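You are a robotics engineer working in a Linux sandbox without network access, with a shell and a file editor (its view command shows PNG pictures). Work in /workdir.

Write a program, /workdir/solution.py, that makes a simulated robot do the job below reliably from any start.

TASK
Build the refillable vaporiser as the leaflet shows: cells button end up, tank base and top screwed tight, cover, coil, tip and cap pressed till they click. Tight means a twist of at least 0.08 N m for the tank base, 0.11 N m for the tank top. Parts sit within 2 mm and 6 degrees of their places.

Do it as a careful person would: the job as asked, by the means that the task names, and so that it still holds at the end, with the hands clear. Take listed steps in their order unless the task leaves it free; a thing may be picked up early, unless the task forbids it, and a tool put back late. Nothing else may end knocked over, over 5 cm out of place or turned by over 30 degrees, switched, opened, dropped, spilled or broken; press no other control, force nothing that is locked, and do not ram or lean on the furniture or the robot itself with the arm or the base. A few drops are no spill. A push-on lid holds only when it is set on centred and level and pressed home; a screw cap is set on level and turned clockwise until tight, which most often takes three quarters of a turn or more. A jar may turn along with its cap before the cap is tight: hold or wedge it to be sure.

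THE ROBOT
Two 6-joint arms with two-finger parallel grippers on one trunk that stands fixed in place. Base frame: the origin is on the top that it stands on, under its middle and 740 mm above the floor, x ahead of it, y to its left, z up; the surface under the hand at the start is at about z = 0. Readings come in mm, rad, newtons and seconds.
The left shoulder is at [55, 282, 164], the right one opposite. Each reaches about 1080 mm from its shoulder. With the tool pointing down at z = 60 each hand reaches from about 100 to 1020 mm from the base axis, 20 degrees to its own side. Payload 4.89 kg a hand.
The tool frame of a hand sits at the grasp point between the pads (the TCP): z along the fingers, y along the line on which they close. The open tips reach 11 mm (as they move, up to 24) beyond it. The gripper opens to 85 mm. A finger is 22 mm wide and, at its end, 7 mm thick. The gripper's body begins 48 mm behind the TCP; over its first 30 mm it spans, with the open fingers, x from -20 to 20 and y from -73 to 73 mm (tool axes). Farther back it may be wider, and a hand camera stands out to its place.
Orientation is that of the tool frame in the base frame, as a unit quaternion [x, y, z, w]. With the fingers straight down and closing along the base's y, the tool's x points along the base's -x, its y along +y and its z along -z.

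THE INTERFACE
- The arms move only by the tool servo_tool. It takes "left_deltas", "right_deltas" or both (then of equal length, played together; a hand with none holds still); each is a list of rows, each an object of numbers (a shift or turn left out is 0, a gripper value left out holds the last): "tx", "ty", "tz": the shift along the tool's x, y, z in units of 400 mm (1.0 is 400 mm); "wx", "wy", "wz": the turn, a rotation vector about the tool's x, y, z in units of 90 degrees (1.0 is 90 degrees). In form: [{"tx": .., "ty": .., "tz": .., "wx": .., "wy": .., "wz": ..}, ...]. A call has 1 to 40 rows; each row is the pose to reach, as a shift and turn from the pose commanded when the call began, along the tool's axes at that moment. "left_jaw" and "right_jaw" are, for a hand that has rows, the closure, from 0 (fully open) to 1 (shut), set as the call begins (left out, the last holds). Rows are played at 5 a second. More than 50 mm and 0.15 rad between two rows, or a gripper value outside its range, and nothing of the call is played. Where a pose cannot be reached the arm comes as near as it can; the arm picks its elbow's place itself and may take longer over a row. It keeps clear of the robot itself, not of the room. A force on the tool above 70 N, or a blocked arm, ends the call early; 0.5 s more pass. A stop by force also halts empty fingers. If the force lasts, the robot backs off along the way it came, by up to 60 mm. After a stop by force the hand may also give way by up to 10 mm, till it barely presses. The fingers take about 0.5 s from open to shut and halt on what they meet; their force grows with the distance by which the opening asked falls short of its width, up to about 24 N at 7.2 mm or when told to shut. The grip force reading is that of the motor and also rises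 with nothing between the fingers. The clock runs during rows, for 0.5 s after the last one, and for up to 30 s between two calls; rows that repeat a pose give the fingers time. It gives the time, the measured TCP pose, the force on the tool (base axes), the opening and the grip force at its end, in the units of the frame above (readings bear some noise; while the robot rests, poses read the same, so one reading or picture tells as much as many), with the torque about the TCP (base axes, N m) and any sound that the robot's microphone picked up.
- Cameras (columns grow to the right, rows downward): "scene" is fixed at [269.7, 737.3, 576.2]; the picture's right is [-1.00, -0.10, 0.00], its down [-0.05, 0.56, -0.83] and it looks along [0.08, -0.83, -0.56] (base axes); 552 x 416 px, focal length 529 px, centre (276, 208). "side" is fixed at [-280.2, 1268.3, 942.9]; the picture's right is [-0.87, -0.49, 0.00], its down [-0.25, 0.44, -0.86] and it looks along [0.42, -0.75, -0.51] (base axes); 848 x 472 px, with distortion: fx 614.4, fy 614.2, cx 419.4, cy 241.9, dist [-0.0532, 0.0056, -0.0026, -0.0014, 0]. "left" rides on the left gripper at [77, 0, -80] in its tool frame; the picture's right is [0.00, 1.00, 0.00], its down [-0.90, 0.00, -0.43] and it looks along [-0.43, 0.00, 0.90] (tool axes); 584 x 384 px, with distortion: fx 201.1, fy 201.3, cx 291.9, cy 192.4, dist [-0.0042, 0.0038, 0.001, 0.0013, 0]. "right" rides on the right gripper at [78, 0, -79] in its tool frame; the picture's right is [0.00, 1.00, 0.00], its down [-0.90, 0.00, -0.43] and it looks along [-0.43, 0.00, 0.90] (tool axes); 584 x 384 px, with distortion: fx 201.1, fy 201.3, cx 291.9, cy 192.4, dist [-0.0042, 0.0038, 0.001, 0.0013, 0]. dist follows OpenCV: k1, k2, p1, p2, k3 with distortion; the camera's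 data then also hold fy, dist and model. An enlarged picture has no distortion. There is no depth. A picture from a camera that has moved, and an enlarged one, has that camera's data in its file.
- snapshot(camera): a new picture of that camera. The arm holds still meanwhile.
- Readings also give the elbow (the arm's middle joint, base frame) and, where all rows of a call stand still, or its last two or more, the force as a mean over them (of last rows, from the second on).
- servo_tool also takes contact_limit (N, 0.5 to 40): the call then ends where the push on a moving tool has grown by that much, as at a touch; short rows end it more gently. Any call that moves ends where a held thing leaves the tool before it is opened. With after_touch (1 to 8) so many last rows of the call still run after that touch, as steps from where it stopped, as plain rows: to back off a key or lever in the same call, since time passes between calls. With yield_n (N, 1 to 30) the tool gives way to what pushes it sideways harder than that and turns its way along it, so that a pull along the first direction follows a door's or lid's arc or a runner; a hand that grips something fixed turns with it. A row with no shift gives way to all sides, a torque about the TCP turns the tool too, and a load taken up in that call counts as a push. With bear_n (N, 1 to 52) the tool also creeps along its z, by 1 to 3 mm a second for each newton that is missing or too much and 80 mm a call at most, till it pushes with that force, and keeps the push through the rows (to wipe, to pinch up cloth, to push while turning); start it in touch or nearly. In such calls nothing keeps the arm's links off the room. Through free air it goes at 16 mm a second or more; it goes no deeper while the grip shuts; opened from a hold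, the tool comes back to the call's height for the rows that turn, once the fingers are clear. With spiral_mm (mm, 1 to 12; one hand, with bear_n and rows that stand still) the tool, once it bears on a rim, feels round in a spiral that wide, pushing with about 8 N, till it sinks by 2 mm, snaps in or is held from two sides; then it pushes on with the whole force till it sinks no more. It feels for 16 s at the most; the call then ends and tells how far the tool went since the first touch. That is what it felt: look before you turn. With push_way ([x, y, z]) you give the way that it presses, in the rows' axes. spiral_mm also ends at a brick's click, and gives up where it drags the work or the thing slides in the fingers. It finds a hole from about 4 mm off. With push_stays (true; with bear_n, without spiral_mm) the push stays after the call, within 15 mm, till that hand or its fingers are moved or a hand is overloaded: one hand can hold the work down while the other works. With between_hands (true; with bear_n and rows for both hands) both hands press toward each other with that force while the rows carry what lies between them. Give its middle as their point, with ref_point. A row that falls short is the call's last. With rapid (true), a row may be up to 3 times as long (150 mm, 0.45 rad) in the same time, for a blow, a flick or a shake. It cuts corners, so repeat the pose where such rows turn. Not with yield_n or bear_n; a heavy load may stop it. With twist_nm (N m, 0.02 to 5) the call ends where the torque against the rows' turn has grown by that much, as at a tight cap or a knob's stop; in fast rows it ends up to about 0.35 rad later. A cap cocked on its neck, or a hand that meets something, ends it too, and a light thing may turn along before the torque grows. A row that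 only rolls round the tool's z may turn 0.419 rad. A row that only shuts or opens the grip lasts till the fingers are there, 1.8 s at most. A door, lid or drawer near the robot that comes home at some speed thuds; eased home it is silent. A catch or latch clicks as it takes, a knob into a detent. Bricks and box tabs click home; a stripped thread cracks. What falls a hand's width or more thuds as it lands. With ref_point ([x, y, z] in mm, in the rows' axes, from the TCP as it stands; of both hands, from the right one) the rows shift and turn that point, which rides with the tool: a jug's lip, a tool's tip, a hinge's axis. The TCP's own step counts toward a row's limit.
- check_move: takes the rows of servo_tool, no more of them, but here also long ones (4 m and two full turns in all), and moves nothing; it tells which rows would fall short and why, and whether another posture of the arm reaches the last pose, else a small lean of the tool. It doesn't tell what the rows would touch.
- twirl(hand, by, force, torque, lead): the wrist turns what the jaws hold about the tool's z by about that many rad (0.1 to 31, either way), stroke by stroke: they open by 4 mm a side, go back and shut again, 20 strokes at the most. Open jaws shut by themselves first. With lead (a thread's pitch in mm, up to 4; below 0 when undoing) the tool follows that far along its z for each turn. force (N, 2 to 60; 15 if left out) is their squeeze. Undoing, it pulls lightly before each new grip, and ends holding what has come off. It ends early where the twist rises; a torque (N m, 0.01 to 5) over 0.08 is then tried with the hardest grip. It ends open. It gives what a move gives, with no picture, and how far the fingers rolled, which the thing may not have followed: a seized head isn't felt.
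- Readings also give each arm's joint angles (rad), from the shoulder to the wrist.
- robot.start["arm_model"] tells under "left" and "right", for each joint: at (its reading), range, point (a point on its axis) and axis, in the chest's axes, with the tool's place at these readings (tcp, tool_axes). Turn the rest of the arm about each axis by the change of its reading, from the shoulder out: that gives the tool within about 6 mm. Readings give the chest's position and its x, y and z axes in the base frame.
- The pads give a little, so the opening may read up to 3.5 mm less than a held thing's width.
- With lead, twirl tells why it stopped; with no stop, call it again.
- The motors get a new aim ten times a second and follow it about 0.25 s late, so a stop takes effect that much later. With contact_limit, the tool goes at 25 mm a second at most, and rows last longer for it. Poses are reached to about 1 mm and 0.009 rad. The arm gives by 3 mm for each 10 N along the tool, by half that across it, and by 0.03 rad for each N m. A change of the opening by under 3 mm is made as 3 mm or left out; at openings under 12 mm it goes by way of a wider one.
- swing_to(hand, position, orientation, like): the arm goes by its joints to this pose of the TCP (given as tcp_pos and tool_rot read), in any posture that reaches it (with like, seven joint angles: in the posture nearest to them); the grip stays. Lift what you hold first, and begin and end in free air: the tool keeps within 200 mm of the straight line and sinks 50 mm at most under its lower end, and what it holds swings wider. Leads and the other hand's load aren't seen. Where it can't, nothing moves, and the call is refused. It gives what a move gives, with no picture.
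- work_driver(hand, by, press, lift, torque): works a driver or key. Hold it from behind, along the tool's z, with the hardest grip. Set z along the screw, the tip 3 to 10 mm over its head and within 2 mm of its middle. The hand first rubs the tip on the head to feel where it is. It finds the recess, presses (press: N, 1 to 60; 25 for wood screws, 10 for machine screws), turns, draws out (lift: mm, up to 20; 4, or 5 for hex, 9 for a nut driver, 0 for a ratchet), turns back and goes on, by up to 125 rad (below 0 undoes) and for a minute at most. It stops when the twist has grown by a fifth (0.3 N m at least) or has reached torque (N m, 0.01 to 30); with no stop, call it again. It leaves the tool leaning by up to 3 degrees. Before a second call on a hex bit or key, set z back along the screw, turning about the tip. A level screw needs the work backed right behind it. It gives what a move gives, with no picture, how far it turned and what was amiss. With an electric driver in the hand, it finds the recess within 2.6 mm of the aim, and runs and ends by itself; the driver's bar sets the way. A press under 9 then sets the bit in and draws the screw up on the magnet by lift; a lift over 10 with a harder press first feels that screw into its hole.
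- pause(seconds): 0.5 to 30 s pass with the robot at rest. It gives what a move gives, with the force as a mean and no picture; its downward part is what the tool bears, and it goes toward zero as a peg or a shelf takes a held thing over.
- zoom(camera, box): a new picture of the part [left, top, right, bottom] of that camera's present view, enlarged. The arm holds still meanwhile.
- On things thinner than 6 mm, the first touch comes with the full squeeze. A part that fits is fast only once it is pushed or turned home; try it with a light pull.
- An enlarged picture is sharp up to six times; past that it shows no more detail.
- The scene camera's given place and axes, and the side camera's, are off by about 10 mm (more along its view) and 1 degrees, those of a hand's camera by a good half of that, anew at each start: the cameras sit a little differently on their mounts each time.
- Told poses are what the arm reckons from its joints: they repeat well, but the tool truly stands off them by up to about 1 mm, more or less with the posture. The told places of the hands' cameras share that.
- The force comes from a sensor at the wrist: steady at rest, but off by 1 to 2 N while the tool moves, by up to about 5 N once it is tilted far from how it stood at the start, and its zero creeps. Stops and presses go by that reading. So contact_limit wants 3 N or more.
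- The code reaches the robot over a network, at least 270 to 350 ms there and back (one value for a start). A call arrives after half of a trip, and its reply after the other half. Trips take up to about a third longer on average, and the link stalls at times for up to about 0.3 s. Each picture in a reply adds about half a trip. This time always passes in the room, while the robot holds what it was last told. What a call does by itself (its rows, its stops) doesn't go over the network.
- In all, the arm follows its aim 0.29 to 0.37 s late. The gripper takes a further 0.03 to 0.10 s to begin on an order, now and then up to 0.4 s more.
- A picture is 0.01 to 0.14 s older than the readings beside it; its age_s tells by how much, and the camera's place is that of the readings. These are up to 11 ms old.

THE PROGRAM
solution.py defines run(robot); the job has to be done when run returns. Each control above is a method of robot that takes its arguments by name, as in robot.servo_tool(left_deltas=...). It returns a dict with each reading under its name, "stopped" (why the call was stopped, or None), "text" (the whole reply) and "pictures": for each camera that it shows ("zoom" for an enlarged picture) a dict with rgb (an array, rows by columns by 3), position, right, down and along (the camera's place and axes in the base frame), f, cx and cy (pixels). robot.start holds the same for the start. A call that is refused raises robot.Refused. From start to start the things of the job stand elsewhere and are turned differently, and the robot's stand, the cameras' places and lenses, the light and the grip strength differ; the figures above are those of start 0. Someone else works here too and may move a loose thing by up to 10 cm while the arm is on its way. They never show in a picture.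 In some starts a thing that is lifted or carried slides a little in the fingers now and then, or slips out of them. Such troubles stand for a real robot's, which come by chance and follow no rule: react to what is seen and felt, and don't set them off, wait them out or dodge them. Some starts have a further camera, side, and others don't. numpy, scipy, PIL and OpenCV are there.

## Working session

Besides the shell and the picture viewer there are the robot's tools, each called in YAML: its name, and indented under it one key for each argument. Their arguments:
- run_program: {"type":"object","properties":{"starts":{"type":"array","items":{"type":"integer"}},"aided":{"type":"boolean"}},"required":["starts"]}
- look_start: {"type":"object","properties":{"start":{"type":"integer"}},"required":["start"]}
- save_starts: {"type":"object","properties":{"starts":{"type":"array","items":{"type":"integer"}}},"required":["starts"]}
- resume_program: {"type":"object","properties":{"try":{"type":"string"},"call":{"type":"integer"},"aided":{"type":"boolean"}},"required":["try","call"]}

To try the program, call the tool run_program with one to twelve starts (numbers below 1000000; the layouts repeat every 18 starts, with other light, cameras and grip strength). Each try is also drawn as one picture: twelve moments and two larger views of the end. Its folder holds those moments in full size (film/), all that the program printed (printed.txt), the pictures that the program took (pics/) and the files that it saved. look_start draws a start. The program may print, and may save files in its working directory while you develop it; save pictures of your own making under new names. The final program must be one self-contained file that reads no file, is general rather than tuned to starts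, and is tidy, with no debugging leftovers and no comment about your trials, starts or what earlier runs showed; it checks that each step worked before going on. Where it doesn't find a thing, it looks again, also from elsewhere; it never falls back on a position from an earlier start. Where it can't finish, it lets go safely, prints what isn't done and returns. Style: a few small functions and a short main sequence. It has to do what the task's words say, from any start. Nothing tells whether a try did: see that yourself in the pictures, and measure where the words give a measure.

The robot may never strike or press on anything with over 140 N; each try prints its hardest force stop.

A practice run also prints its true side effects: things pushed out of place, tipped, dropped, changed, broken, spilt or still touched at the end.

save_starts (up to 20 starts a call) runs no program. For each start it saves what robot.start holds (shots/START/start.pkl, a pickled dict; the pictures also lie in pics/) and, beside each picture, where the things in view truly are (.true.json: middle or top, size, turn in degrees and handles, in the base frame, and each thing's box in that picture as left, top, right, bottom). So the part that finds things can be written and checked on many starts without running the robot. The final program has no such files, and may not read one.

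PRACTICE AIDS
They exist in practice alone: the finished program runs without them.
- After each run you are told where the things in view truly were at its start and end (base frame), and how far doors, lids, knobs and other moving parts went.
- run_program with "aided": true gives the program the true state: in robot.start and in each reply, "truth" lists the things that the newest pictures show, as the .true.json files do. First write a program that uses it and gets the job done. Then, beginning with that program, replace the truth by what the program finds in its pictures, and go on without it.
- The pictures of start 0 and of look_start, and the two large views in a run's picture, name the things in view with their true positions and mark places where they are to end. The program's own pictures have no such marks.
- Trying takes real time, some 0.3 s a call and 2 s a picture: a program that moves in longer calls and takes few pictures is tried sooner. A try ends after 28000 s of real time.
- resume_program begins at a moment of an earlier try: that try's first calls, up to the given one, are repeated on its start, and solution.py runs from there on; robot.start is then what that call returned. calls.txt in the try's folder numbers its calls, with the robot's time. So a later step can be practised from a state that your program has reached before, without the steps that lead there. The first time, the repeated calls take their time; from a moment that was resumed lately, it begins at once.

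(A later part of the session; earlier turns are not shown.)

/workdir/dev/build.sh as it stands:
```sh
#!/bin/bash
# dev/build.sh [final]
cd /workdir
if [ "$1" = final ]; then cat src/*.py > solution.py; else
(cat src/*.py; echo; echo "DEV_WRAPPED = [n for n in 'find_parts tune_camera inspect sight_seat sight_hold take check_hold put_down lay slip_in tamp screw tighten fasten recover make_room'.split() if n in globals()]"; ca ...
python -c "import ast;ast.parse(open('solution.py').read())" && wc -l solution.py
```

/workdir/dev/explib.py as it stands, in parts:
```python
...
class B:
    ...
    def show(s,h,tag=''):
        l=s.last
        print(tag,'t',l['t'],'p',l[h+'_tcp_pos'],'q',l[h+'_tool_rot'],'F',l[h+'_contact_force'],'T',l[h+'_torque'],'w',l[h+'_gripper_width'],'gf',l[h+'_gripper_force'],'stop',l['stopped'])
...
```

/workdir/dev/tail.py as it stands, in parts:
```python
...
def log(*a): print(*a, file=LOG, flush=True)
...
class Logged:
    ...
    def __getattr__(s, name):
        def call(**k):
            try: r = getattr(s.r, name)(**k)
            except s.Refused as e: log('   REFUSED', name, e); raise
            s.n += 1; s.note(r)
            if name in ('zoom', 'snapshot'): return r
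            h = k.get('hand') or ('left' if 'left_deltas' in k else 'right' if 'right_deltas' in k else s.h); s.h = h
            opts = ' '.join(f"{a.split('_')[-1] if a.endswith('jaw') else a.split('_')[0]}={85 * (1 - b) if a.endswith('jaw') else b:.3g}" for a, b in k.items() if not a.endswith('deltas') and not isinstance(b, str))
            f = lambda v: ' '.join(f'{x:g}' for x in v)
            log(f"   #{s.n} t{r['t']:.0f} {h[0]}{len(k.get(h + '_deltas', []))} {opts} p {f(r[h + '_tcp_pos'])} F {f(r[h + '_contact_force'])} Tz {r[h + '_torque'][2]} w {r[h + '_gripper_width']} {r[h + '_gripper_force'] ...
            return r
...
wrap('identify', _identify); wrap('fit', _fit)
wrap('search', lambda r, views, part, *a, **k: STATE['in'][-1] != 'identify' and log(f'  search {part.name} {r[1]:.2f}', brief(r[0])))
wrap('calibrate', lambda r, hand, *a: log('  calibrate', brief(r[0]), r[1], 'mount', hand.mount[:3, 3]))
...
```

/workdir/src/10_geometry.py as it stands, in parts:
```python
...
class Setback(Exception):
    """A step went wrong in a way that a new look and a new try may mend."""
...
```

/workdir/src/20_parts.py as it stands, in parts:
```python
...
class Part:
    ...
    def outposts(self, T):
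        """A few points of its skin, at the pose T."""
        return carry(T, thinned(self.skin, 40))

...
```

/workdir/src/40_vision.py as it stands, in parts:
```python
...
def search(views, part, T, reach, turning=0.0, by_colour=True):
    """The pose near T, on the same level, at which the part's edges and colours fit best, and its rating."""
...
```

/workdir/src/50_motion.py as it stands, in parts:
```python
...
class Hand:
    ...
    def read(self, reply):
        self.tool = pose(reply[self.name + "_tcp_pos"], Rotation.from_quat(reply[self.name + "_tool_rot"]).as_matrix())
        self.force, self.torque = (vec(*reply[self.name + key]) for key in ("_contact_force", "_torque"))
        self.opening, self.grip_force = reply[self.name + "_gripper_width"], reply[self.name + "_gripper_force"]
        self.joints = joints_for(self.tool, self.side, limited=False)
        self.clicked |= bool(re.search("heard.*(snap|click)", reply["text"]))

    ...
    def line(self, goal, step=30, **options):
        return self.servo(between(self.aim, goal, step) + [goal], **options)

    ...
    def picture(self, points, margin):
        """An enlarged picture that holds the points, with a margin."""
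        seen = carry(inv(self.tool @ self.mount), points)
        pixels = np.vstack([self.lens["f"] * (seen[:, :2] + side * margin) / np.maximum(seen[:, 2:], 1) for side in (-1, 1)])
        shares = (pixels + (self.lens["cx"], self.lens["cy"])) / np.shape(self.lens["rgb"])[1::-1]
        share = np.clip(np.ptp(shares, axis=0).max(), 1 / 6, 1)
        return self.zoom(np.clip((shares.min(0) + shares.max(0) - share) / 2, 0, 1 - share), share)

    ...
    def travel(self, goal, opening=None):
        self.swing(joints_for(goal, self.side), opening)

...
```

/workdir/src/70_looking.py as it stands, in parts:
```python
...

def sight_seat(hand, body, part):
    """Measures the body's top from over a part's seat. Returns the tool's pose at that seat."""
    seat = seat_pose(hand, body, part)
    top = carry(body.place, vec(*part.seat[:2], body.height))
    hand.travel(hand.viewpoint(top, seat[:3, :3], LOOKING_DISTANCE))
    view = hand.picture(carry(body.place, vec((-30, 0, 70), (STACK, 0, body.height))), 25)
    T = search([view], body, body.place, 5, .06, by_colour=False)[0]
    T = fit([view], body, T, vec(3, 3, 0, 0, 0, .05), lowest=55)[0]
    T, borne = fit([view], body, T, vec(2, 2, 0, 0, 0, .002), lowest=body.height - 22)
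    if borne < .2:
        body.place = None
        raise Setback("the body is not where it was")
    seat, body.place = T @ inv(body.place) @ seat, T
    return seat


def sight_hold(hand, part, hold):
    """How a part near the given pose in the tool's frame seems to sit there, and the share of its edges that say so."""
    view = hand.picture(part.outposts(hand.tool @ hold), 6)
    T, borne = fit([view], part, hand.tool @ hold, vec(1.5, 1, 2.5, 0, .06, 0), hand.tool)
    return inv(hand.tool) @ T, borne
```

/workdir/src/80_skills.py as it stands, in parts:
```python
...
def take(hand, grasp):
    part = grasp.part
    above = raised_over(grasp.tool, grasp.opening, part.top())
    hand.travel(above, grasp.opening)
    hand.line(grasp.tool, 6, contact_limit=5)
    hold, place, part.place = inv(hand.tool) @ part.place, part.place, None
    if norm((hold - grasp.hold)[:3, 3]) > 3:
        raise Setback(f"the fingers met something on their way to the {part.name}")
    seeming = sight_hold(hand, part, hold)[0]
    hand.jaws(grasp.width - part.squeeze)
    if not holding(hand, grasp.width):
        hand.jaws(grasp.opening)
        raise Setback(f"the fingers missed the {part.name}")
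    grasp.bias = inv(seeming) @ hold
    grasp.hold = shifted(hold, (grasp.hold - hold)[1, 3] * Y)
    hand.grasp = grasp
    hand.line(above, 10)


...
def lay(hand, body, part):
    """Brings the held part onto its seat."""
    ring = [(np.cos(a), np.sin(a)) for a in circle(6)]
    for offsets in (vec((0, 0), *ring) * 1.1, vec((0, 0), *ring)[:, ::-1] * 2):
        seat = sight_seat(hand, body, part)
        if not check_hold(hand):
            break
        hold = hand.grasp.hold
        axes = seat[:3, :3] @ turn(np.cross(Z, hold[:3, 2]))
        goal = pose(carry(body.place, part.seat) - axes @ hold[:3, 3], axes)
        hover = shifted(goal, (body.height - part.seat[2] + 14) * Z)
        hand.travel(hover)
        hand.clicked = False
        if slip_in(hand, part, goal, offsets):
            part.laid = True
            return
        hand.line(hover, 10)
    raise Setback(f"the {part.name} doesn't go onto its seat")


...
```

```bash
cd /workdir; sed -i "s/{extra(r)\[:150\]}/{re.sub(r'[(].*?[)]: |the force on the tool |; the commanded pose[^|]*', '', extra(r))[:110]}/" dev/tail.py; cat > dev/show.sh <<'E'
#!/bin/bash
# dev/show.sh RUN FROM TO : condensed log between call numbers
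awk -v a=$2 -v b=$3 '{ if (match($0,/^   #[0-9]+/)) n=substr($1,2)+0; if (n>=a && n<=b) print }' /workdir/runs/$1*/log.txt | grep -v -E '^(SIGHT_HOLD|CHECK_HOLD|SIGHT_SEAT|FASTEN|LAY)|^  search' | sed -E 's/\(left hand\).*asked.*//; s/ cpu [0-9]+//; s/ z\[0.0, 0.0, 1.0\]//; s/ +/ /g' | cut -c1-190
E
chmod +x dev/show.sh; dev/show.sh 021 256 440 | grep -v -E '^ (identify|grasp)'
```

```text
 #256 t510 l3 p 333.6 -131.2 58.4 F -0.5 0.7 -0.7 Tz 0.0 w 28.3 5.6 
 #257 t513 l10 p 309.2 26.5 258 F -0.3 -0.3 -0.5 Tz 0.02 w 28.3 5.7 
 fit k[47] sight_seat body borne 0.76 moved [-0.1 0.06 0. ] 0.2deg -> [259.3 112.3 0. ] yaw -58.2 (vs truth@258 [0.3 0.3 0. ] tilt 0 yaw -58.0)
 fit k[48] sight_seat body borne 0.83 moved [ 0.09 -0.08 0. ] 0.0deg -> [259.4 112.2 0. ] yaw -58.2 (vs truth@258 [0.4 0.2 0. ] tilt 0 yaw -58.0)
 fit k[49] sight_hold seal ring borne 0.27 moved [ 0.39 -0.01 -0.57] 2.3deg -> [308.9 26.6 234.1] yaw 30.7 z[0.02, -0.04, 0.999] (vs truth@259 [-0.1 0.5 0.9] tilt 5 yaw -60.0)
 #260 t516 l6 p 273 90.3 155.9 F 0.1 0.2 0.1 Tz 0.03 w 28.3 5.7 
SLIP_IN seal ring
 #261 t518 l2 p 273.1 90.5 158 F 0.2 0.8 -0.2 Tz 0.03 w 28.3 5.4 
 #262 t522 l19 contact=4 p 273 90.4 122.3 F -0.2 0 0.1 Tz 0.03 w 28.3 5.7 stopped in row 17 
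 #263 t524 l5 bear=6 p 273.1 90.3 121.3 F -1.3 0.6 5.6 Tz 0.03 w 28.3 5.7 
 #264 t525 l2 p 272.9 90.8 121.8 F -0.1 -1.4 -0.6 Tz 0.04 w 28.3 5.9 
 #265 t526 l2 p 272.5 91.5 124.5 F 0 -0.9 -1 Tz 0.01 w 28.3 5.5 
 #266 t528 l2 p 272.3 91.8 127.6 F 0.2 -1.2 -0.4 Tz 0.01 w 28.3 5.4 
 #267 t530 l6 contact=4 p 272.7 91.7 120.5 F -0.6 0.6 -0.8 Tz 0.03 w 28.3 5.6 stopped in row 5 
 #268 t532 l5 bear=6 p 272.8 91.3 118.3 F -0.7 1 5.2 Tz 0.03 w 28.3 5.7 
 #269 t533 l2 p 272.5 92.3 119.1 F 0 -0.6 -0.5 Tz 0.03 w 28.3 4.9 
 #270 t534 l2 jaw=40.8 p 272.5 92.3 119.1 F -0.3 0.3 -0.3 Tz 0.01 w 41.2 0.0 
TAMP body seal ring
 #271 t536 l2 p 272.1 90.2 130.8 F -0.1 0.7 -1.2 Tz 0.01 w 41.2 0.1 
 #272 t537 l2 jaw=24.5 p 272.1 90.2 130.7 F -0.4 0.8 -1.1 Tz 0.01 w 23.9 0.1 
 #273 t539 l8 contact=4 p 272.8 90.1 121.4 F 0 0.8 -0.4 Tz 0.02 w 23.9 0.1 stopped in row 7 
 #274 t542 l8 bear=7 p 273.1 90.1 120.9 F -1.5 2.3 7.6 Tz 0.04 w 24.4 0.0 
 #275 t543 l2 p 273 90.1 121.3 F -0.5 1.2 0.3 Tz 0.01 w 23.9 0.0 
 #276 t545 l4 p 272.5 90.4 156.7 F -0.5 0 -0.8 Tz 0.02 w 23.9 0.1 
INSPECT tube
 #277 t549 l12 jaw=45 p 540.7 46.1 151.7 F -0.4 0.2 -0.1 Tz 0.03 w 45.1 0.1 
 #279 t552 l6 jaw=45 p 441.3 73.4 125.6 F -0.5 0.1 -0.2 Tz 0.02 w 45.1 0.0 
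 fit k[50, 51] inspect tube borne 0.69 moved [ 0.24 -0.09 -0.95] 0.0deg -> [469.6 67.3 -1. ] yaw 0.0 (vs truth@280 [-0.4 0.3 -1. ] tilt 0 yaw -39.0)
TAKE
 #281 t555 l5 jaw=40 p 469.1 66.7 62.8 F -0.4 0 0.3 Tz 0.03 w 39.9 0.1 
 #282 t557 l6 contact=5 p 469 66.8 35.6 F -0.3 0.2 0.1 Tz 0.04 w 39.9 0.0 
 fit k[52] sight_hold tube borne 0.78 moved [-0.51 -0.29 1.36] 0.8deg -> [470.2 66.8 -1.4] yaw -0.0 z[-0.013, 0.004, 1.0] (vs truth@283 [-0. -0.1 -1.4] tilt 0 yaw -39.0)
 #284 t559 l2 jaw=19 p 468.9 66.8 35.7 F 0.3 0.5 0.4 Tz 0.04 w 27.9 44.1 
 #285 t561 l4 p 469.6 67.2 62.8 F 0 0.4 -0.4 Tz 0.01 w 27.9 44.3 
 #286 t564 l11 p 325.9 39.3 258.2 F -0.2 0.6 -0.4 Tz 0.01 w 27.9 43.9 
 fit k[53] sight_seat body borne 0.68 moved [ 0.06 -0.17 0. ] 0.4deg -> [259.4 112.3 0. ] yaw -57.6 (vs truth@287 [-0.6 0.3 0. ] tilt 0 yaw -58.0)
 fit k[54] sight_seat body borne 0.85 moved [ 0.07 -0.05 0. ] 0.0deg -> [259.5 112.2 0. ] yaw -57.6 (vs truth@287 [-0.5 0.2 0. ] tilt 0 yaw -58.0)
 fit k[55] sight_hold tube borne 0.70 moved [-0.32 0.02 0.42] 0.2deg -> [327. 37.9 220.8] yaw -27.6 z[-0.015, 0.017, 1.0] (vs truth@288 [ 0.8 -0.9 -1.2] tilt 0 yaw -67.0)
 #289 t568 l6 p 272.5 91.2 168.4 F -0.4 0.2 0.1 Tz 0.03 w 27.9 44.4 
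SLIP_IN tube
 #290 t569 l2 p 272.8 91.3 171.6 F -0.5 -0.2 -0.2 Tz 0.01 w 27.9 44.5 
 #291 t574 l18 contact=4 p 273.4 90.8 136.3 F -0.4 0.5 -0.6 Tz 0.03 w 27.9 44.3 stopped in row 17 
 #292 t576 l5 bear=6 p 273.1 90.6 132.6 F -0.8 0.9 6 Tz 0.03 w 27.9 43.8 
 #293 t577 l2 p 273.1 90.7 133.6 F -0.3 0 -0.1 Tz 0.02 w 27.9 44.5 
 #294 t578 l2 jaw=40 p 273.2 90.7 133.6 F 0.1 0.1 0.1 Tz 0.02 w 39.9 0.1 
TAMP body tube
 #295 t580 l3 p 273 90.6 155.4 F -0.7 0.4 -1 Tz 0.01 w 39.9 0.1 
 #296 t581 l2 jaw=20 p 273 90.6 155.3 F -0.8 0.6 -1.3 Tz 0.01 w 19.9 0.0 
 #297 t584 l8 contact=4 p 273.3 90.1 147.3 F -0.5 0.2 0.3 Tz 0.03 w 19.9 0.0 stopped in row 7 
 #298 t586 l8 bear=7 p 273.4 90.3 147.1 F -0.8 -0.4 7.3 Tz 0.03 w 19.9 0.3 
 #299 t587 l2 p 272.8 91.1 147.9 F -0.3 -0.1 -0.2 Tz 0.02 w 19.9 0.1 
 #300 t589 l4 p 272.8 91 183.7 F -0.1 -0.4 -0.6 Tz 0.0 w 19.9 0.0 
INSPECT tank top
 #301 t594 l17 jaw=45 p 520.7 -260.7 150.8 F -0.6 0.2 -0.6 Tz 0.02 w 44.7 0.0 
 #303 t597 l5 jaw=45 p 483.4 -296.8 107 F -1.8 -2 0.2 Tz 0.07 w 44.7 0.1 
 fit k[56, 57] inspect tank top borne 0.64 moved [-0.22 -0.23 0.88] 0.0deg -> [ 573.6 -209.2 0.9] yaw 0.0 (vs truth@304 [-0.4 -0.2 0.9] tilt 0 yaw -86.0)
TAKE
 #305 t605 l26 jaw=42 p 566.2 -216.9 60.8 F -3.1 -3.2 0.3 Tz 0.08 w 42.0 0.0 
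 #306 t607 l7 contact=5 p 565.9 -216.9 27.1 F -2.4 -2 0.5 Tz 0.07 w 42.0 0.1 
 fit k[58] sight_hold tank top borne 0.69 moved [-0.72 -0.25 1.16] 0.0deg -> [ 574.7 -208.5 -0.5] yaw -0.0 z[-0.0, -0.0, 1.0] (vs truth@307 [ 0.7 0.5 -0.5] tilt 0 yaw -86.0)
 #308 t610 l2 jaw=21 p 565.8 -216.9 27.3 F -2.6 -1.9 0.7 Tz 0.05 w 29.6 44.2 
 #309 t612 l5 p 565.9 -216.8 61.6 F -2.7 -1.9 0.1 Tz 0.01 w 29.6 44.1 
PUT_DOWN
 #310 t618 l25 p 215.6 -69.9 56.8 F -1.9 -3.1 0.8 Tz 0.05 w 29.6 44.1 
 fit k[59] sight_hold tank top borne 0.26 moved [ 0.66 -0.01 -0.57] 0.7deg -> [220. -59.7 29.2] yaw 22.4 z[0.006, 0.013, 1.0] (vs truth@311 [1.1 1.4 0.2] tilt 2 yaw -66.0)
 #312 t620 l7 contact=4 p 215.6 -69.6 34.2 F -2.7 -3.4 0.9 Tz 0.0 w 29.6 44.2 
 #313 t623 l15 contact=3 p 215.8 -69.6 28.5 F -2.2 -2.5 0.9 Tz 0.01 w 29.6 43.9 stopped in row 8 
 #314 t624 l2 jaw=42 p 215.8 -69.6 28.5 F -2.5 -2.8 0.9 Tz -0.01 w 42.4 0.1 
 #315 t626 l5 p 215.5 -69.6 61.9 F -2.2 -2.6 0.4 Tz -0.02 w 42.4 0.0 
INSPECT tank top
 #316 t629 l7 jaw=45 p 265.6 -3 152.1 F -0.5 0.1 -1.1 Tz 0.02 w 45.1 0.1 
 #318 t632 l6 jaw=45 p 202.6 -84.4 125.2 F 0.1 0.4 -0.5 Tz 0.01 w 45.1 0.1 
 fit k[60, 61] inspect tank top borne 0.71 moved [-0.07 -0.01 -0.17] 0.0deg -> [219.5 -60.8 -0.2] yaw 0.0 (vs truth@319 [ 0.5 -0.8 -0.2] tilt 0 yaw -67.0)
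TAKE
 #320 t635 l5 jaw=42 p 219.5 -61.1 60.3 F -0.5 0.4 -0.1 Tz 0.02 w 42.4 0.0 
 #321 t637 l6 contact=5 p 220.2 -61 36.8 F -0.4 0 0.2 Tz 0.02 w 42.4 0.0 
 fit k[62] sight_hold tank top borne 0.68 moved [-0.3 -0.22 0.61] 0.4deg -> [220. -60.7 -0.6] yaw 0.0 z[-0.005, -0.005, 1.0] (vs truth@322 [ 0.9 -0.7 -0.6] tilt 0 yaw -67.0)
 #323 t640 l2 jaw=21 p 220 -60.9 36.8 F -0.2 0.1 0.1 Tz 0.02 w 30.0 44.2 
 #324 t642 l4 p 219.6 -60.1 61.1 F 0.2 0.1 -0.6 Tz 0.01 w 30.0 44.6 
 #325 t646 l12 p 323.9 143.6 263 F -0.5 0 -0.6 Tz 0.01 w 30.0 44.1 
 fit k[63] sight_seat body borne 0.58 moved [ 0.1 -0.05 0. ] 0.3deg -> [259.6 112.9 0. ] yaw -57.6 (vs truth@326 [-0.4 0.9 0. ] tilt 0 yaw -58.0)
 fit k[64] sight_seat body borne 0.78 moved [ 0.05 -0.01 0. ] 0.0deg -> [259.6 112.9 0. ] yaw -57.6 (vs truth@326 [-0.4 0.9 0. ] tilt 0 yaw -58.0)
 fit k[65] sight_hold tank top borne 0.63 moved [-0.11 0.06 0.16] 0.0deg -> [324.1 143.8 225.4] yaw 2.2 z[-0.002, -0.01, 1.0] (vs truth@327 [ 0.1 0.7 -0.6] tilt 0 yaw -64.0)
 #328 t650 l6 p 273.4 91.6 173.4 F -0.3 0.5 -0.4 Tz 0.02 w 30.0 43.9 
SLIP_IN tank top
 #329 t651 l2 p 274.1 90.6 176.1 F -0.2 0.4 -0.9 Tz 0.01 w 30.0 44.4 
 #330 t654 l13 contact=4 p 273.9 90.8 151.6 F -0.1 0.7 0.3 Tz 0.03 w 30.0 43.4 stopped in row 12 
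SCREW body tank top
 #331 t662 l24 bear=9 twist=0.07 p 273.6 90.8 150.9 F -1.3 1.8 8.1 Tz 0.04 w 30.0 44.4 
 #332 t663 l2 p 273.6 90.9 151 F -0.4 0.8 0.3 Tz 0.04 w 30.0 44.3 
 #333 t665 l2 jaw=42 p 273.6 90.9 150.9 F -0.7 0.6 -0.2 Tz 0.03 w 42.4 0.0 
 #334 t666 l2 p 274.7 90.9 150.8 F -0.3 0.1 -0.7 Tz 0.02 w 42.4 0.0 
 #335 t670 l17 p 274.6 91.2 151 F 0.2 0.3 -0.5 Tz 0.01 w 42.4 0.1 
 #336 t672 l2 jaw=21 p 274.5 91 151.2 F 0 0 -0.4 Tz 0.01 w 29.6 43.8 
 #337 t682 l31 bear=9 twist=0.07 p 274.4 90.6 150 F -2.4 0.9 7.8 Tz 0.03 w 29.6 44.1 
 #338 t683 l2 p 274.4 90.7 150 F -0.8 0.2 0.1 Tz 0.01 w 29.6 44.6 
 #339 t684 l2 jaw=42 p 274.3 90.7 150 F -0.4 0.3 -0.3 Tz 0.01 w 42.4 0.1 
 #340 t689 l17 p 274.3 90.8 150.7 F -0.4 0.4 -0.4 Tz 0.01 w 42.4 0.0 
 #341 t690 l2 jaw=21 p 274.3 90.6 150.8 F -0.3 -0.6 0.5 Tz 0.01 w 29.6 35.6 
 #342 t699 l31 bear=9 twist=0.07 p 274.3 91 149.9 F -0.3 -0.8 7.5 Tz 0.03 w 29.6 36.1 
 #343 t701 l2 p 274.3 90.9 149.9 F 0.3 -0.2 0.2 Tz 0.02 w 29.6 35.2 
 #344 t702 l2 jaw=42 p 274.2 90.6 150.7 F -0.1 0.5 0 Tz 0.0 w 42.4 0.1 
 #345 t707 l17 p 274.2 90.8 150.3 F -0.4 0.1 -0.1 Tz 0.01 w 42.4 0.1 
 #346 t708 l2 jaw=21 p 274.2 90.7 150.4 F 0.5 -0.3 -0.2 Tz 0.02 w 29.6 36.4 
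 #347 t717 l31 bear=9 twist=0.07 p 274.4 90.6 149.5 F -1.9 1.9 10.6 Tz 0.04 w 29.6 36.5 
 #348 t718 l2 p 274.3 90.8 149.5 F 0.7 -1.4 0 Tz 0.03 w 29.6 36.2 
 #349 t720 l2 jaw=42 p 274.3 90.8 149.5 F 0.2 0 -0.1 Tz 0.02 w 41.6 0.1 
 #350 t724 l17 p 274.2 91 149.1 F -0.6 0.2 -0.2 Tz 0.03 w 41.6 0.0 
 #351 t726 l2 jaw=21 p 274.3 90.9 149.2 F 0.6 -0.6 -0.1 Tz 0.04 w 30.0 36.4 
 #352 t731 l31 bear=9 twist=0.07 p 274.4 89.8 148.6 F -1.3 0 0.6 Tz -0.03 w 30.0 35.9 stopped in row 20 
 #353 t732 l2 p 274.6 89.7 148.7 F -1.7 0.4 0.7 Tz 0.04 w 30.0 36.1 
 #354 t734 l2 jaw=42 p 274.6 89.7 148.6 F -0.4 0.2 0 Tz 0.03 w 41.6 0.1 
 #355 t735 l3 p 274.6 89.7 148.6 F -0.3 -0.3 0 Tz 0.02 w 41.6 0.1 
TIGHTEN tank top
 #356 t737 l0 seconds=0.5 p 274.6 89.7 148.6 F -0.5 0.1 0 Tz 0.03 w 41.6 0.0 
 #357 t738 l2 jaw=21 p 274.6 89.6 148.7 F -0.7 -0.9 0.8 Tz 0.04 w 30.0 35.6 
 #358 t740 l3 bear=13 p 274.9 89.4 148.6 F -2.8 1.9 13.9 Tz 0.09 w 30.0 35.8 
 #359 t742 l3 bear=14 p 275.7 89.3 148.5 F -1 2.5 13 Tz 0.14 w 30.0 36.1 
 #360 t743 l3 bear=15 p 275.6 89.4 148.5 F 0.6 1.1 14.4 Tz 0.19 w 30.0 35.9 
 #361 t744 l3 bear=16 p 275.5 89.4 148.4 F -0.6 0.9 15 Tz 0.21 w 30.0 36.3 
 #362 t746 l2 p 274.8 89.6 148.3 F 1.4 -1.5 2.3 Tz 0.03 w 30.0 35.6 
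 #363 t747 l2 jaw=42 p 275.1 89.5 147.3 F -0.4 -0.3 0.2 Tz 0.03 w 41.6 0.0 
 #364 t749 l4 p 275.1 89.4 171.4 F -0.7 0.4 -0.3 Tz 0.02 w 41.6 0.1 
INSPECT body
 #365 t752 l9 jaw=45 p 298.1 49.6 274.2 F -0.5 1 -0.1 Tz 0.02 w 44.7 0.1 
 #367 t755 l6 jaw=45 p 243.2 136.6 248.2 F -0.5 -0.6 0.2 Tz 0.03 w 44.7 0.1 
 fit k[66, 67] inspect body borne 0.76 moved [-0.27 -0.33 -1.29] 0.1deg -> [262.9 111.5 -1.3] yaw -60.4 (vs truth@368 [-0.1 -0.5 -1.3] tilt 0 yaw -60.0)
INSPECT drip tip
 #369 t762 l9 jaw=45 p 339.1 72.5 146.6 F -0.2 -0.3 0.4 Tz 0.03 w 44.7 0.0 
 #371 t764 l6 jaw=45 p 371.4 169.4 120.6 F -0.6 0.1 0.2 Tz 0.03 w 44.7 0.2 
 fit k[68, 69] inspect drip tip borne 0.86 moved [0. 0.1 0.96] 0.4deg -> [358. 132.4 8.5] yaw 57.5 z[0.537, 0.844, 0.0] (vs truth@372 [-0.1 0.7 0.5] tilt 90 yaw -123.0)
TAKE
 #373 t768 l5 jaw=27 p 368.9 149.8 55.1 F 0.1 2.7 -0.9 Tz 0.07 w 26.9 0.1 
 #374 t770 l6 contact=5 p 368.3 149.6 27 F 0.2 2.6 -1 Tz 0.07 w 26.9 0.1 
 fit k[70] sight_hold drip tip borne 0.58 moved [-0.1 0.23 0.56] 0.1deg -> [358.1 132.1 7. ] yaw -122.4 z[0.537, 0.844, -0.002] (vs truth@375 [-0. 0.4 -1. ] tilt 90 yaw -123.0)
 #376 t772 l2 jaw=6 p 368.3 149.6 27 F 0.4 2.9 -0.8 Tz 0.07 w 14.7 35.9 
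 #377 t774 l4 p 368.3 149.8 54.6 F 1.1 2.5 -1.6 Tz 0.0 w 14.7 35.1 
PUT_DOWN
 #378 t780 l26 p 159.8 -18.9 50 F -4.3 -4.4 0.4 Tz -0.41 w 14.7 35.7 
 fit k[71] sight_hold drip tip borne 0.78 moved [ 0.07 -0.43 -0.28] 0.7deg -> [159.6 0.8 29.7] yaw 89.7 z[0.004, -0.004, 1.0] (vs truth@379 [-0.3 0.8 -0.3] tilt 0 yaw -87.0)
 #380 t783 l7 contact=4 p 159.7 -19 28.1 F -4.5 -4 0.4 Tz -0.45 w 14.7 35.8 
 #381 t786 l15 contact=3 p 160.3 -19.1 20.9 F -4 -3.5 0 Tz -0.36 w 14.7 35.5 stopped in row 9 
 #382 t787 l2 jaw=27 p 160.2 -19.1 21.1 F -4.1 -3.6 -0.4 Tz -0.39 w 27.5 0.0 
 #383 t789 l5 p 159.1 -19.4 54.7 F -4.1 -4.2 -0.6 Tz -0.41 w 27.5 0.1 
INSPECT drip tip
 #384 t795 l21 jaw=45 p 94.9 -36.7 150.1 F 0.1 -0.3 0.4 Tz 0.04 w 45.6 0.0 
 #386 t797 l6 jaw=45 p 184.3 15.4 124.7 F -0.5 -0.3 -0.2 Tz 0.02 w 45.6 0.1 
 fit k[72, 73] inspect drip tip borne 0.88 moved [-0.14 -0.1 -0.64] 0.0deg -> [160.2 -0. -0.6] yaw 0.0 (vs truth@387 [ 0.2 -0. -0.6] tilt 0 yaw -86.0)
TAKE
 #388 t800 l4 jaw=27 p 159.9 -0.1 60 F -0.2 0.5 -0.1 Tz 0.03 w 27.5 0.0 
 #389 t803 l6 contact=5 p 160 0.3 33.8 F -0.1 0.1 -0.3 Tz 0.03 w 27.5 0.1 
 fit k[74] sight_hold drip tip borne 0.81 moved [ 0.11 -0.24 0.6 ] 0.1deg -> [160.2 0.2 -0.6] yaw 0.0 z[0.002, 0.001, 1.0] (vs truth@390 [ 0.3 0.2 -0.6] tilt 0 yaw -86.0)
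 #391 t805 l2 jaw=6 p 160 0.2 33.9 F -0.4 0 -0.3 Tz 0.03 w 14.7 37.2 
 #392 t806 l4 p 159.9 0.3 60.3 F 0.1 0.1 -0.5 Tz 0.01 w 14.7 37.4 
 #393 t809 l8 p 211 53.8 274.9 F -0.1 0.2 -0.5 Tz 0.01 w 14.7 37.8 
 fit k[75] sight_seat body borne 0.75 moved [-0.04 0.05 0. ] 0.0deg -> [262.5 112.2 0. ] yaw -60.3 (vs truth@394 [-0.5 0.2 0. ] tilt 0 yaw -60.0)
 fit k[76] sight_seat body borne 0.85 moved [-0. 0. 0.] 0.0deg -> [262.5 112.3 0. ] yaw -60.3 (vs truth@394 [-0.5 0.3 0. ] tilt 0 yaw -60.0)
 fit k[77] sight_hold drip tip borne 0.75 moved [ 0.09 0.15 -0.12] 0.1deg -> [211. 54. 240.6] yaw 14.4 z[0.006, 0.002, 1.0] (vs truth@395 [ 0.1 0.1 -0.4] tilt 1 yaw -72.0)
 #396 t813 l6 p 275.2 89.4 182.7 F -0.1 0.4 0.5 Tz 0.04 w 14.7 37.7 
SLIP_IN drip tip
 #397 t814 l2 p 275.3 89.2 185.7 F 0 0.1 -0.9 Tz 0.02 w 14.7 37.8 
 #398 t817 l11 contact=4 p 275.4 89.2 167.2 F 0.4 0.9 -0.1 Tz 0.03 w 14.7 37.2 stopped in row 10 
 #399 t819 l5 bear=6 p 275.8 89.3 163.9 F -0.7 0.6 5.5 Tz 0.03 w 14.7 37.7 
 #400 t820 l2 p 275.8 89.3 165 F 0 0.5 -0.5 Tz 0.03 w 14.7 37.5 
 #401 t822 l2 jaw=27 p 275.7 89.3 165 F -0.1 0 -0.2 Tz 0.04 w 27.5 0.0 
TAMP body drip tip
 #402 t823 l3 p 274.4 90 185.1 F -0.5 -0.1 -0.4 Tz 0.01 w 27.5 0.1 
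 #403 t825 l2 jaw=0 p 274.4 90 185 F -0.3 -0.4 -0.5 Tz 0.01 w 0.0 35.8 
 #404 t827 l8 contact=4 p 275.4 90.2 176.4 F -0.3 -0.2 1 Tz 0.03 w 0.0 34.8 stopped in row 7 
 #405 t830 l8 bear=12 p 275.7 90.1 176.1 F -0.8 0.4 10.4 Tz 0.03 w 0.0 34.5 
 #406 t832 l8 bear=20 p 275.9 89.9 175.8 F -1.5 1 20.2 Tz 0.02 w 0.0 34.9 
 #407 t834 l8 bear=30 p 275.7 89.3 174.6 F -1.7 3.4 27.8 Tz 0.02 w 0.0 35.3 heard: snap
 #408 t836 l2 p 275.2 89.9 175.3 F 0.6 0.6 4.4 Tz 0.02 w 0.0 34.9 
 #409 t838 l4 p 274.4 90.2 208.8 F -0.2 -0.5 -0.5 Tz 0.03 w 0.0 36.5 
INSPECT dust cap
 #410 t842 l15 jaw=45 p 221.1 -183.5 144.9 F 0.2 0.3 0.4 Tz 0.04 w 44.7 0.0 
 #412 t845 l6 jaw=45 p 294.3 -256.8 119 F -0.3 -0.1 -0.4 Tz 0.02 w 44.7 0.1 
 fit k[78, 79] inspect dust cap borne 0.83 moved [-0.06 0.12 -0.82] 0.0deg -> [ 273.5 -237.5 -0.8] yaw 0.0 (vs truth@413 [-0.5 -0.5 -0.8] tilt 0 yaw 28.0)
TAKE
 #414 t848 l5 jaw=32.5 p 272.4 -237.1 51.2 F -0.1 -0.1 0.4 Tz 0.04 w 32.8 0.0 
 #415 t850 l6 contact=5 p 272.5 -237.1 26.8 F -0.1 -0.4 0 Tz 0.03 w 32.8 0.1 
 fit k[80] sight_hold dust cap borne 0.89 moved [-0.31 -0.42 1.07] 0.1deg -> [ 273.6 -237. -1.1] yaw 0.0 z[0.002, -0.002, 1.0] (vs truth@416 [-0.4 0. -1.1] tilt 0 yaw 28.0)
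 #417 t852 l2 jaw=18 p 272.8 -237 27.4 F -0.4 0.2 2.4 Tz 0.02 w 18.5 2.0 
 #418 t854 l4 p 273.9 -237.2 51.8 F -0.4 -0.3 -0.4 Tz 0.01 w 18.5 2.0 
 #419 t858 l16 p 204.9 110.7 289.5 F 0 0.2 -0.2 Tz 0.02 w 18.5 1.9 
 fit k[81] sight_seat body borne 0.75 moved [0. 0.02 0. ] 0.2deg -> [262.9 111.6 0. ] yaw -60.1 (vs truth@420 [-0.1 -0.4 0. ] tilt 0 yaw -60.0)
 fit k[82] sight_seat body borne 0.85 moved [ 0.01 -0.01 0. ] 0.0deg -> [262.9 111.6 0. ] yaw -60.1 (vs truth@420 [-0.1 -0.4 0. ] tilt 0 yaw -60.0)
 fit k[83] sight_hold dust cap borne 0.46 moved [-0.58 0.17 1.06] 0.3deg -> [205.1 110.8 260.6] yaw 29.6 z[-0.003, 0.008, 1.0] (vs truth@421 [-0.9 0.8 -1.4] tilt 0 yaw 58.0)
 #422 t862 l7 p 275.9 90 192.2 F -0.2 0.4 -0.5 Tz 0.03 w 18.5 1.7 
SLIP_IN dust cap
 #423 t864 l2 p 275.9 89.9 194.2 F -0.1 0.1 -0.3 Tz 0.03 w 18.5 2.2 
 #424 t866 l13 contact=4 p 275.4 89.5 176.6 F 0.3 -0.2 0.2 Tz 0.02 w 19.9 9.3 stopped in row 9 
 #425 t868 l5 bear=6 p 275.6 89.2 169.5 F -0.3 -0.2 0.5 Tz 0.03 w 19.9 9.1 
 #426 t869 l2 p 275.3 89.2 171.6 F -0.1 -0.7 -0.2 Tz 0.03 w 19.9 9.0 
 #427 t871 l2 jaw=32.5 p 275.3 89.5 172.3 F 0 0 -0.5 Tz 0.02 w 32.8 0.2 
TAMP body dust cap
 #428 t872 l3 p 275.6 89.3 190.2 F 0.3 -0.2 -0.2 Tz 0.0 w 32.8 0.1 
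 #429 t874 l2 jaw=0 p 275.6 89.3 190.2 F 0.2 -0.2 -0.3 Tz 0.01 w 0.0 36.2 
 #430 t876 l9 contact=4 p 275.7 89.2 179.4 F -0.3 -0.3 0.7 Tz 0.03 w 0.0 34.9 stopped in row 8 
 #431 t879 l8 bear=12 p 276.1 89.3 179 F -0.9 -0.7 10.9 Tz 0.03 w 0.0 35.2 
 #432 t881 l8 bear=20 p 276.4 89.3 178.6 F -2.3 0.1 21 Tz 0.04 w 0.0 34.4 
 #433 t884 l8 bear=30 p 276.3 89 177.5 F -2.9 1.9 29.2 Tz 0.04 w 0.0 34.9 heard: snap
 #434 t885 l2 p 275.8 89.5 178 F 0.1 -1.9 3.9 Tz 0.04 w 0.0 35.0 
 #435 t887 l4 p 275.2 90.4 211.5 F 0.1 0 -0.2 Tz 0.02 w 0.0 36.5 
RECOVER
 #436 t888 l4 p 275.1 90.4 250.7 F 0.5 -0.3 -0.6 Tz 0.01 w 0.0 36.1 
PRINT The vaporiser is built.
END.482467936
```

```bash
cd /workdir; python - <<'E'
p='src/70_looking.py'; s=open(p).read()
s=s.replace('''def sight_seat(hand, body, part):''','''def still_there(hand, part):
    """Whether a new picture shows a part where it was measured."""
    view = hand.picture(part.outposts(part.place), 12)
    T, rating = search([view], part, part.place, 8, by_colour=part.size < 50)
    return rating > .04 and norm((T - part.place)[:3, 3]) < 3


def sight_seat(hand, body, part):''')
open(p,'w').write(s)
p='src/80_skills.py'; s=open(p).read()
s=s.replace('''    hand.travel(above, grasp.opening)
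    hand.line(grasp.tool, 6, contact_limit=5)
''','''    hand.travel(above, grasp.opening)
    if not still_there(hand, part):
        raise Setback(f"the {part.name} has moved")
    hand.line(grasp.tool, 6, contact_limit=5)
''')
s=s.replace('''        hand.travel(hover)
        hand.clicked = False
''','''        hand.travel(hover)
        still_there(hand, body), sight_hold(hand, part, hand.grasp.hold @ inv(hand.grasp.bias))
        hand.clicked = False
''')
open(p,'w').write(s)
p='src/90_main.py'; s=open(p).read()
open(p,'w').write(s)
E
sed -i "s/log(f'  search {part.name} {r\[1\]:.2f}', brief(r\[0\]))/log(f\"  search {STATE['in'][-1]} {part.name} {r[1]:.2f} off {(r[0] - a[0])[:3, 3].round(1)} n {views[0].n}\")/" dev/tail.py; grep -n "wrap('search'" dev/tail.py; sed -i "s/sight_seat sight_hold take/sight_seat still_there sight_hold take/" dev/build.sh; dev/build.sh
```

```text
73:wrap('search', lambda r, views, part, *a, **k: STATE['in'][-1] != 'identify' and log(f"  search {STATE['in'][-1]} {part.name} {r[1]:.2f} off {(r[0] - a[0])[:3, 3].round(1)} n {views[0].n}"))
1596 solution.py
```

run_program:
  starts: [0,1,9,11]
  aided: true

```text
start 0: the program ran to its end; ended at 792 s after 432 calls; force stops 0; side effects: none; picture: runs/022_start0/film.png
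truly, at the start (base frame, mm): vaporiser body middle [365.0, 113.0, 38.0], turned 58.0 degrees; battery cell middle [327.0, 284.0, 33.0], turned 132.0 degrees; battery cell middle [287.0, 39.0, 33.0], turned -77.0 degrees; air ring middle [334.0, -79.0, 17.0], turned -89.0 degrees; seal ring middle [334.0, -131.0, 16.0], turned -90.0 degrees; tank tube middle [252.0, 110.0, 13.0], turned 132.0 degrees; cell cover middle [447.0, 291.0, 8.0], turned -8.0 degrees; tank base middle [245.0, -107.0, 15.0], turned 160.0 degrees; heating coil middle [405.0, 29.0, 6.0], turned -63.0 degrees; tank top middle [467.0, -205.0, 12.0], turned 139.0 degrees; drip tip middle [105.0, -83.0, 8.0], turned 130.0 degrees; dust cap middle [233.0, -22.0, 7.0], turned 60.0 degrees; dosing plunger middle [384.0, 406.0, 63.0], turned -90.0 degrees; dosing plunger middle [384.0, 450.0, 63.0], turned -90.0 degrees; leaflet middle [618.0, 68.0, 133.0], turned -94.0 degrees; dosing plunger middle [384.0, 494.0, 63.0], turned -90.0 degrees
truly, at the end (base frame, mm): vaporiser body middle [369.0, 112.0, 38.0], turned 63.0 degrees; battery cell middle [357.0, 86.0, 39.0], turned 136.0 degrees; battery cell middle [367.0, 108.0, 39.0], turned -58.0 degrees; air ring middle [367.0, 107.0, 79.0], turned -85.0 degrees; seal ring middle [334.0, -131.0, 16.0], turned -90.0 degrees; tank tube middle [252.0, 110.0, 13.0], turned 132.0 degrees; cell cover middle [362.0, 97.0, 68.0], turned -117.0 degrees; tank base middle [381.0, 134.0, 87.0], turned 28.0 degrees; heating coil middle [405.0, 29.0, 6.0], turned -63.0 degrees; tank top middle [467.0, -205.0, 12.0], turned 139.0 degrees; drip tip middle [105.0, -83.0, 8.0], turned 130.0 degrees; dust cap middle [233.0, -22.0, 7.0], turned 60.0 degrees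; leaflet middle [618.0, 68.0, 133.0], turned -94.0 degrees; dosing plunger middle [384.0, 406.0, 63.0], turned -90.0 degrees; dosing plunger middle [384.0, 450.0, 63.0], turned -90.0 degrees; thumb nut middle [294.0, 415.0, 9.0], turned -90.0 degrees
Setback: the air ring is not on its seat
Setback: the air ring is not where it was seen
Setback: the air ring is not where it was seen
Setback: the air ring is not where it was seen
Setback: the air ring is not where it was seen
Not done: air ring, coil, seal ring, tube, tank top, drip tip, dust cap

start 1: the program ran to its end; ended at 1664 s after 887 calls; force stops 0; side effects: none; picture: runs/022_start1/film.png
truly, at the start (base frame, mm): vaporiser body middle [407.0, 107.0, 38.0], turned 155.0 degrees; battery cell middle [425.0, 213.0, 33.0], turned -91.0 degrees; battery cell middle [329.0, 11.0, 33.0], turned 93.0 degrees; air ring middle [334.0, -79.0, 17.0], turned -90.0 degrees; seal ring middle [334.0, -131.0, 16.0], turned -90.0 degrees; tank tube middle [470.0, -156.0, 13.0], turned 4.0 degrees; cell cover middle [214.0, 199.0, 8.0], turned -77.0 degrees; tank base middle [376.0, -287.0, 15.0], turned -95.0 degrees; heating coil middle [290.0, 100.0, 6.0], turned 17.0 degrees; tank top middle [429.0, 10.0, 12.0], turned -152.0 degrees; drip tip middle [234.0, 15.0, 8.0], turned -9.0 degrees; dust cap middle [269.0, -71.0, 7.0], turned -162.0 degrees; leaflet middle [594.0, 117.0, 133.0], turned -86.0 degrees; dosing plunger middle [384.0, 406.0, 63.0], turned -90.0 degrees; dosing plunger middle [384.0, 450.0, 63.0], turned -90.0 degrees; dosing plunger middle [384.0, 494.0, 63.0], turned -90.0 degrees
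truly, at the end (base frame, mm): vaporiser body middle [412.0, 104.0, 38.0], turned 159.0 degrees; battery cell middle [416.0, 103.0, 39.0], turned -112.0 degrees; battery cell middle [438.0, 94.0, 39.0], turned -76.0 degrees; air ring middle [388.0, 114.0, 89.0], turned -79.0 degrees; seal ring middle [388.0, 114.0, 95.0], turned -72.0 degrees; tank tube middle [388.0, 114.0, 110.0], turned -2.0 degrees; cell cover middle [427.0, 98.0, 68.0], turned -22.0 degrees; tank base middle [388.0, 114.0, 87.0], turned 49.0 degrees; heating coil middle [388.0, 114.0, 106.0], turned -118.0 degrees; tank top middle [388.0, 114.0, 123.0], turned 13.0 degrees; drip tip middle [220.0, 59.0, 11.0], turned -109.0 degrees; dust cap middle [269.0, -71.0, 7.0], turned -162.0 degrees; leaflet middle [594.0, 117.0, 133.0], turned -86.0 degrees; thumb nut middle [294.0, 415.0, 9.0], turned -90.0 degrees; dosing plunger middle [384.0, 406.0, 63.0], turned -90.0 degrees; dosing plunger middle [384.0, 450.0, 63.0], turned -90.0 degrees
Setback: the cover has moved
Setback: the cover is not where it was seen
Setback: the seal ring is not home
Setback: the seal ring is not home
Setback: the seal ring is not home
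Setback: the seal ring is not home
Setback: the seal ring is not home
Setback: the seal ring is not home
Setback: the seal ring is not home
Setback: the seal ring is not home
Setback: the seal ring is not home
Setback: the seal ring is not home
Setback: the seal ring is not home
Setback: the seal ring is not home
Setback: the seal ring is not home
Setback: the seal ring is not home
Setback: the body is not where it was seen
Setback: the body is not where it was seen
Setback: the body is not where it was seen
Setback: the body is not where it was seen
Setback: the body is not where it was seen
Setback: the body is not where it was seen
Setback: the body is not where it was seen
Not done: drip tip, dust cap

start 9: the program ran to its end; ended at 1216 s after 612 calls; force stops 0; side effects: none; picture: runs/022_start9/film.png
truly, at the start (base frame, mm): vaporiser body middle [25.0, -204.0, 38.0], turned 71.0 degrees; battery cell middle [286.0, 327.0, 9.0], turned 179.0 degrees; battery cell middle [238.0, 39.0, 33.0], turned -85.0 degrees; air ring middle [234.0, -79.0, 17.0], turned -90.0 degrees; seal ring middle [234.0, -131.0, 16.0], turned -90.0 degrees; tank tube middle [122.0, 98.0, 13.0], turned 102.0 degrees; cell cover middle [10.0, 197.0, 8.0], turned -30.0 degrees; tank base middle [119.0, -231.0, 15.0], turned -50.0 degrees; heating coil middle [222.0, -221.0, 6.0], turned 61.0 degrees; tank top middle [298.0, 57.0, 12.0], turned -154.0 degrees; drip tip middle [188.0, -114.0, 8.0], turned -32.0 degrees; dust cap middle [137.0, -164.0, 7.0], turned 20.0 degrees; leaflet middle [517.0, 8.0, 133.0], turned -93.0 degrees
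truly, at the end (base frame, mm): vaporiser body middle [24.0, -205.0, 38.0], turned 71.0 degrees; battery cell middle [23.0, -209.0, 39.0], turned -8.0 degrees; battery cell middle [15.0, -231.0, 39.0], turned 90.0 degrees; air ring middle [234.0, -79.0, 17.0], turned -90.0 degrees; seal ring middle [234.0, -131.0, 16.0], turned -90.0 degrees; tank tube middle [122.0, 98.0, 13.0], turned 102.0 degrees; cell cover middle [19.0, -220.0, 68.0], turned -109.0 degrees; tank base middle [33.0, -181.0, 87.0], turned 20.0 degrees; heating coil middle [222.0, -221.0, 6.0], turned 61.0 degrees; tank top middle [298.0, 57.0, 12.0], turned -154.0 degrees; drip tip middle [188.0, -114.0, 8.0], turned -32.0 degrees; dust cap middle [137.0, -164.0, 7.0], turned 20.0 degrees; leaflet middle [517.0, 8.0, 133.0], turned -93.0 degrees
Setback: the left arm fell short: stopped in row 31 (left hand): the held thing left the tool; the commanded pose is now the measured one
Setback: the body is not where it was seen
Setback: the body is not where it was seen
Setback: the body is not where it was seen
Setback: the body is not where it was seen
Setback: the body is not where it was seen
Setback: the body is not where it was seen
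Setback: the body is not where it was seen
Setback: the body is not where it was seen
Not done: air ring, coil, seal ring, tube, tank top, drip tip, dust cap

start 11: the program ran to its end; ended at 704 s after 383 calls; force stops 0; side effects: none; picture: runs/022_start11/film.png
truly, at the start (base frame, mm): vaporiser body middle [183.0, 63.0, 38.0], turned -155.0 degrees; battery cell middle [475.0, 158.0, 33.0], turned -156.0 degrees; battery cell middle [459.0, 108.0, 33.0], turned -117.0 degrees; air ring middle [334.0, -179.0, 17.0], turned -90.0 degrees; seal ring middle [334.0, -231.0, 16.0], turned -90.0 degrees; tank tube middle [445.0, -7.0, 13.0], turned 102.0 degrees; cell cover middle [190.0, -90.0, 8.0], turned -138.0 degrees; tank base middle [402.0, -94.0, 15.0], turned 103.0 degrees; heating coil middle [447.0, -71.0, 6.0], turned -135.0 degrees; tank top middle [259.0, -333.0, 12.0], turned -19.0 degrees; drip tip middle [486.0, -146.0, 8.0], turned -17.0 degrees; dust cap middle [277.0, -215.0, 7.0], turned 57.0 degrees; leaflet middle [617.0, 16.0, 133.0], turned -90.0 degrees; dosing plunger middle [384.0, 306.0, 63.0], turned -90.0 degrees
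truly, at the end (base frame, mm): vaporiser body middle [183.0, 63.0, 38.0], turned -155.0 degrees; battery cell middle [187.0, 64.0, 39.0], turned -177.0 degrees; battery cell middle [209.0, 75.0, 39.0], turned -152.0 degrees; air ring middle [334.0, -179.0, 17.0], turned -90.0 degrees; seal ring middle [334.0, -231.0, 16.0], turned -90.0 degrees; tank tube middle [445.0, -7.0, 13.0], turned 102.0 degrees; cell cover middle [198.0, 70.0, 68.0], turned -155.0 degrees; tank base middle [317.0, -24.0, 14.0], turned 115.0 degrees; heating coil middle [447.0, -71.0, 6.0], turned -135.0 degrees; tank top middle [259.0, -333.0, 12.0], turned -19.0 degrees; drip tip middle [486.0, -146.0, 8.0], turned -17.0 degrees; dust cap middle [277.0, -215.0, 7.0], turned 57.0 degrees; leaflet middle [617.0, 16.0, 133.0], turned -90.0 degrees; dosing plunger middle [384.0, 306.0, 63.0], turned -90.0 degrees; thumb nut middle [294.0, 315.0, 9.0], turned -90.0 degrees; dosing plunger middle [384.0, 350.0, 63.0], turned -90.0 degrees
Setback: the tank base has moved
Setback: the tank base is not where it was seen
Setback: the fingers missed the tank base
Setback: the tank base is not where it was seen
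Setback: the tank base is not where it was seen
Setback: there is no way to take the tank base
Not done: tank base, air ring, coil, seal ring, tube, tank top, drip tip, dust cap
```

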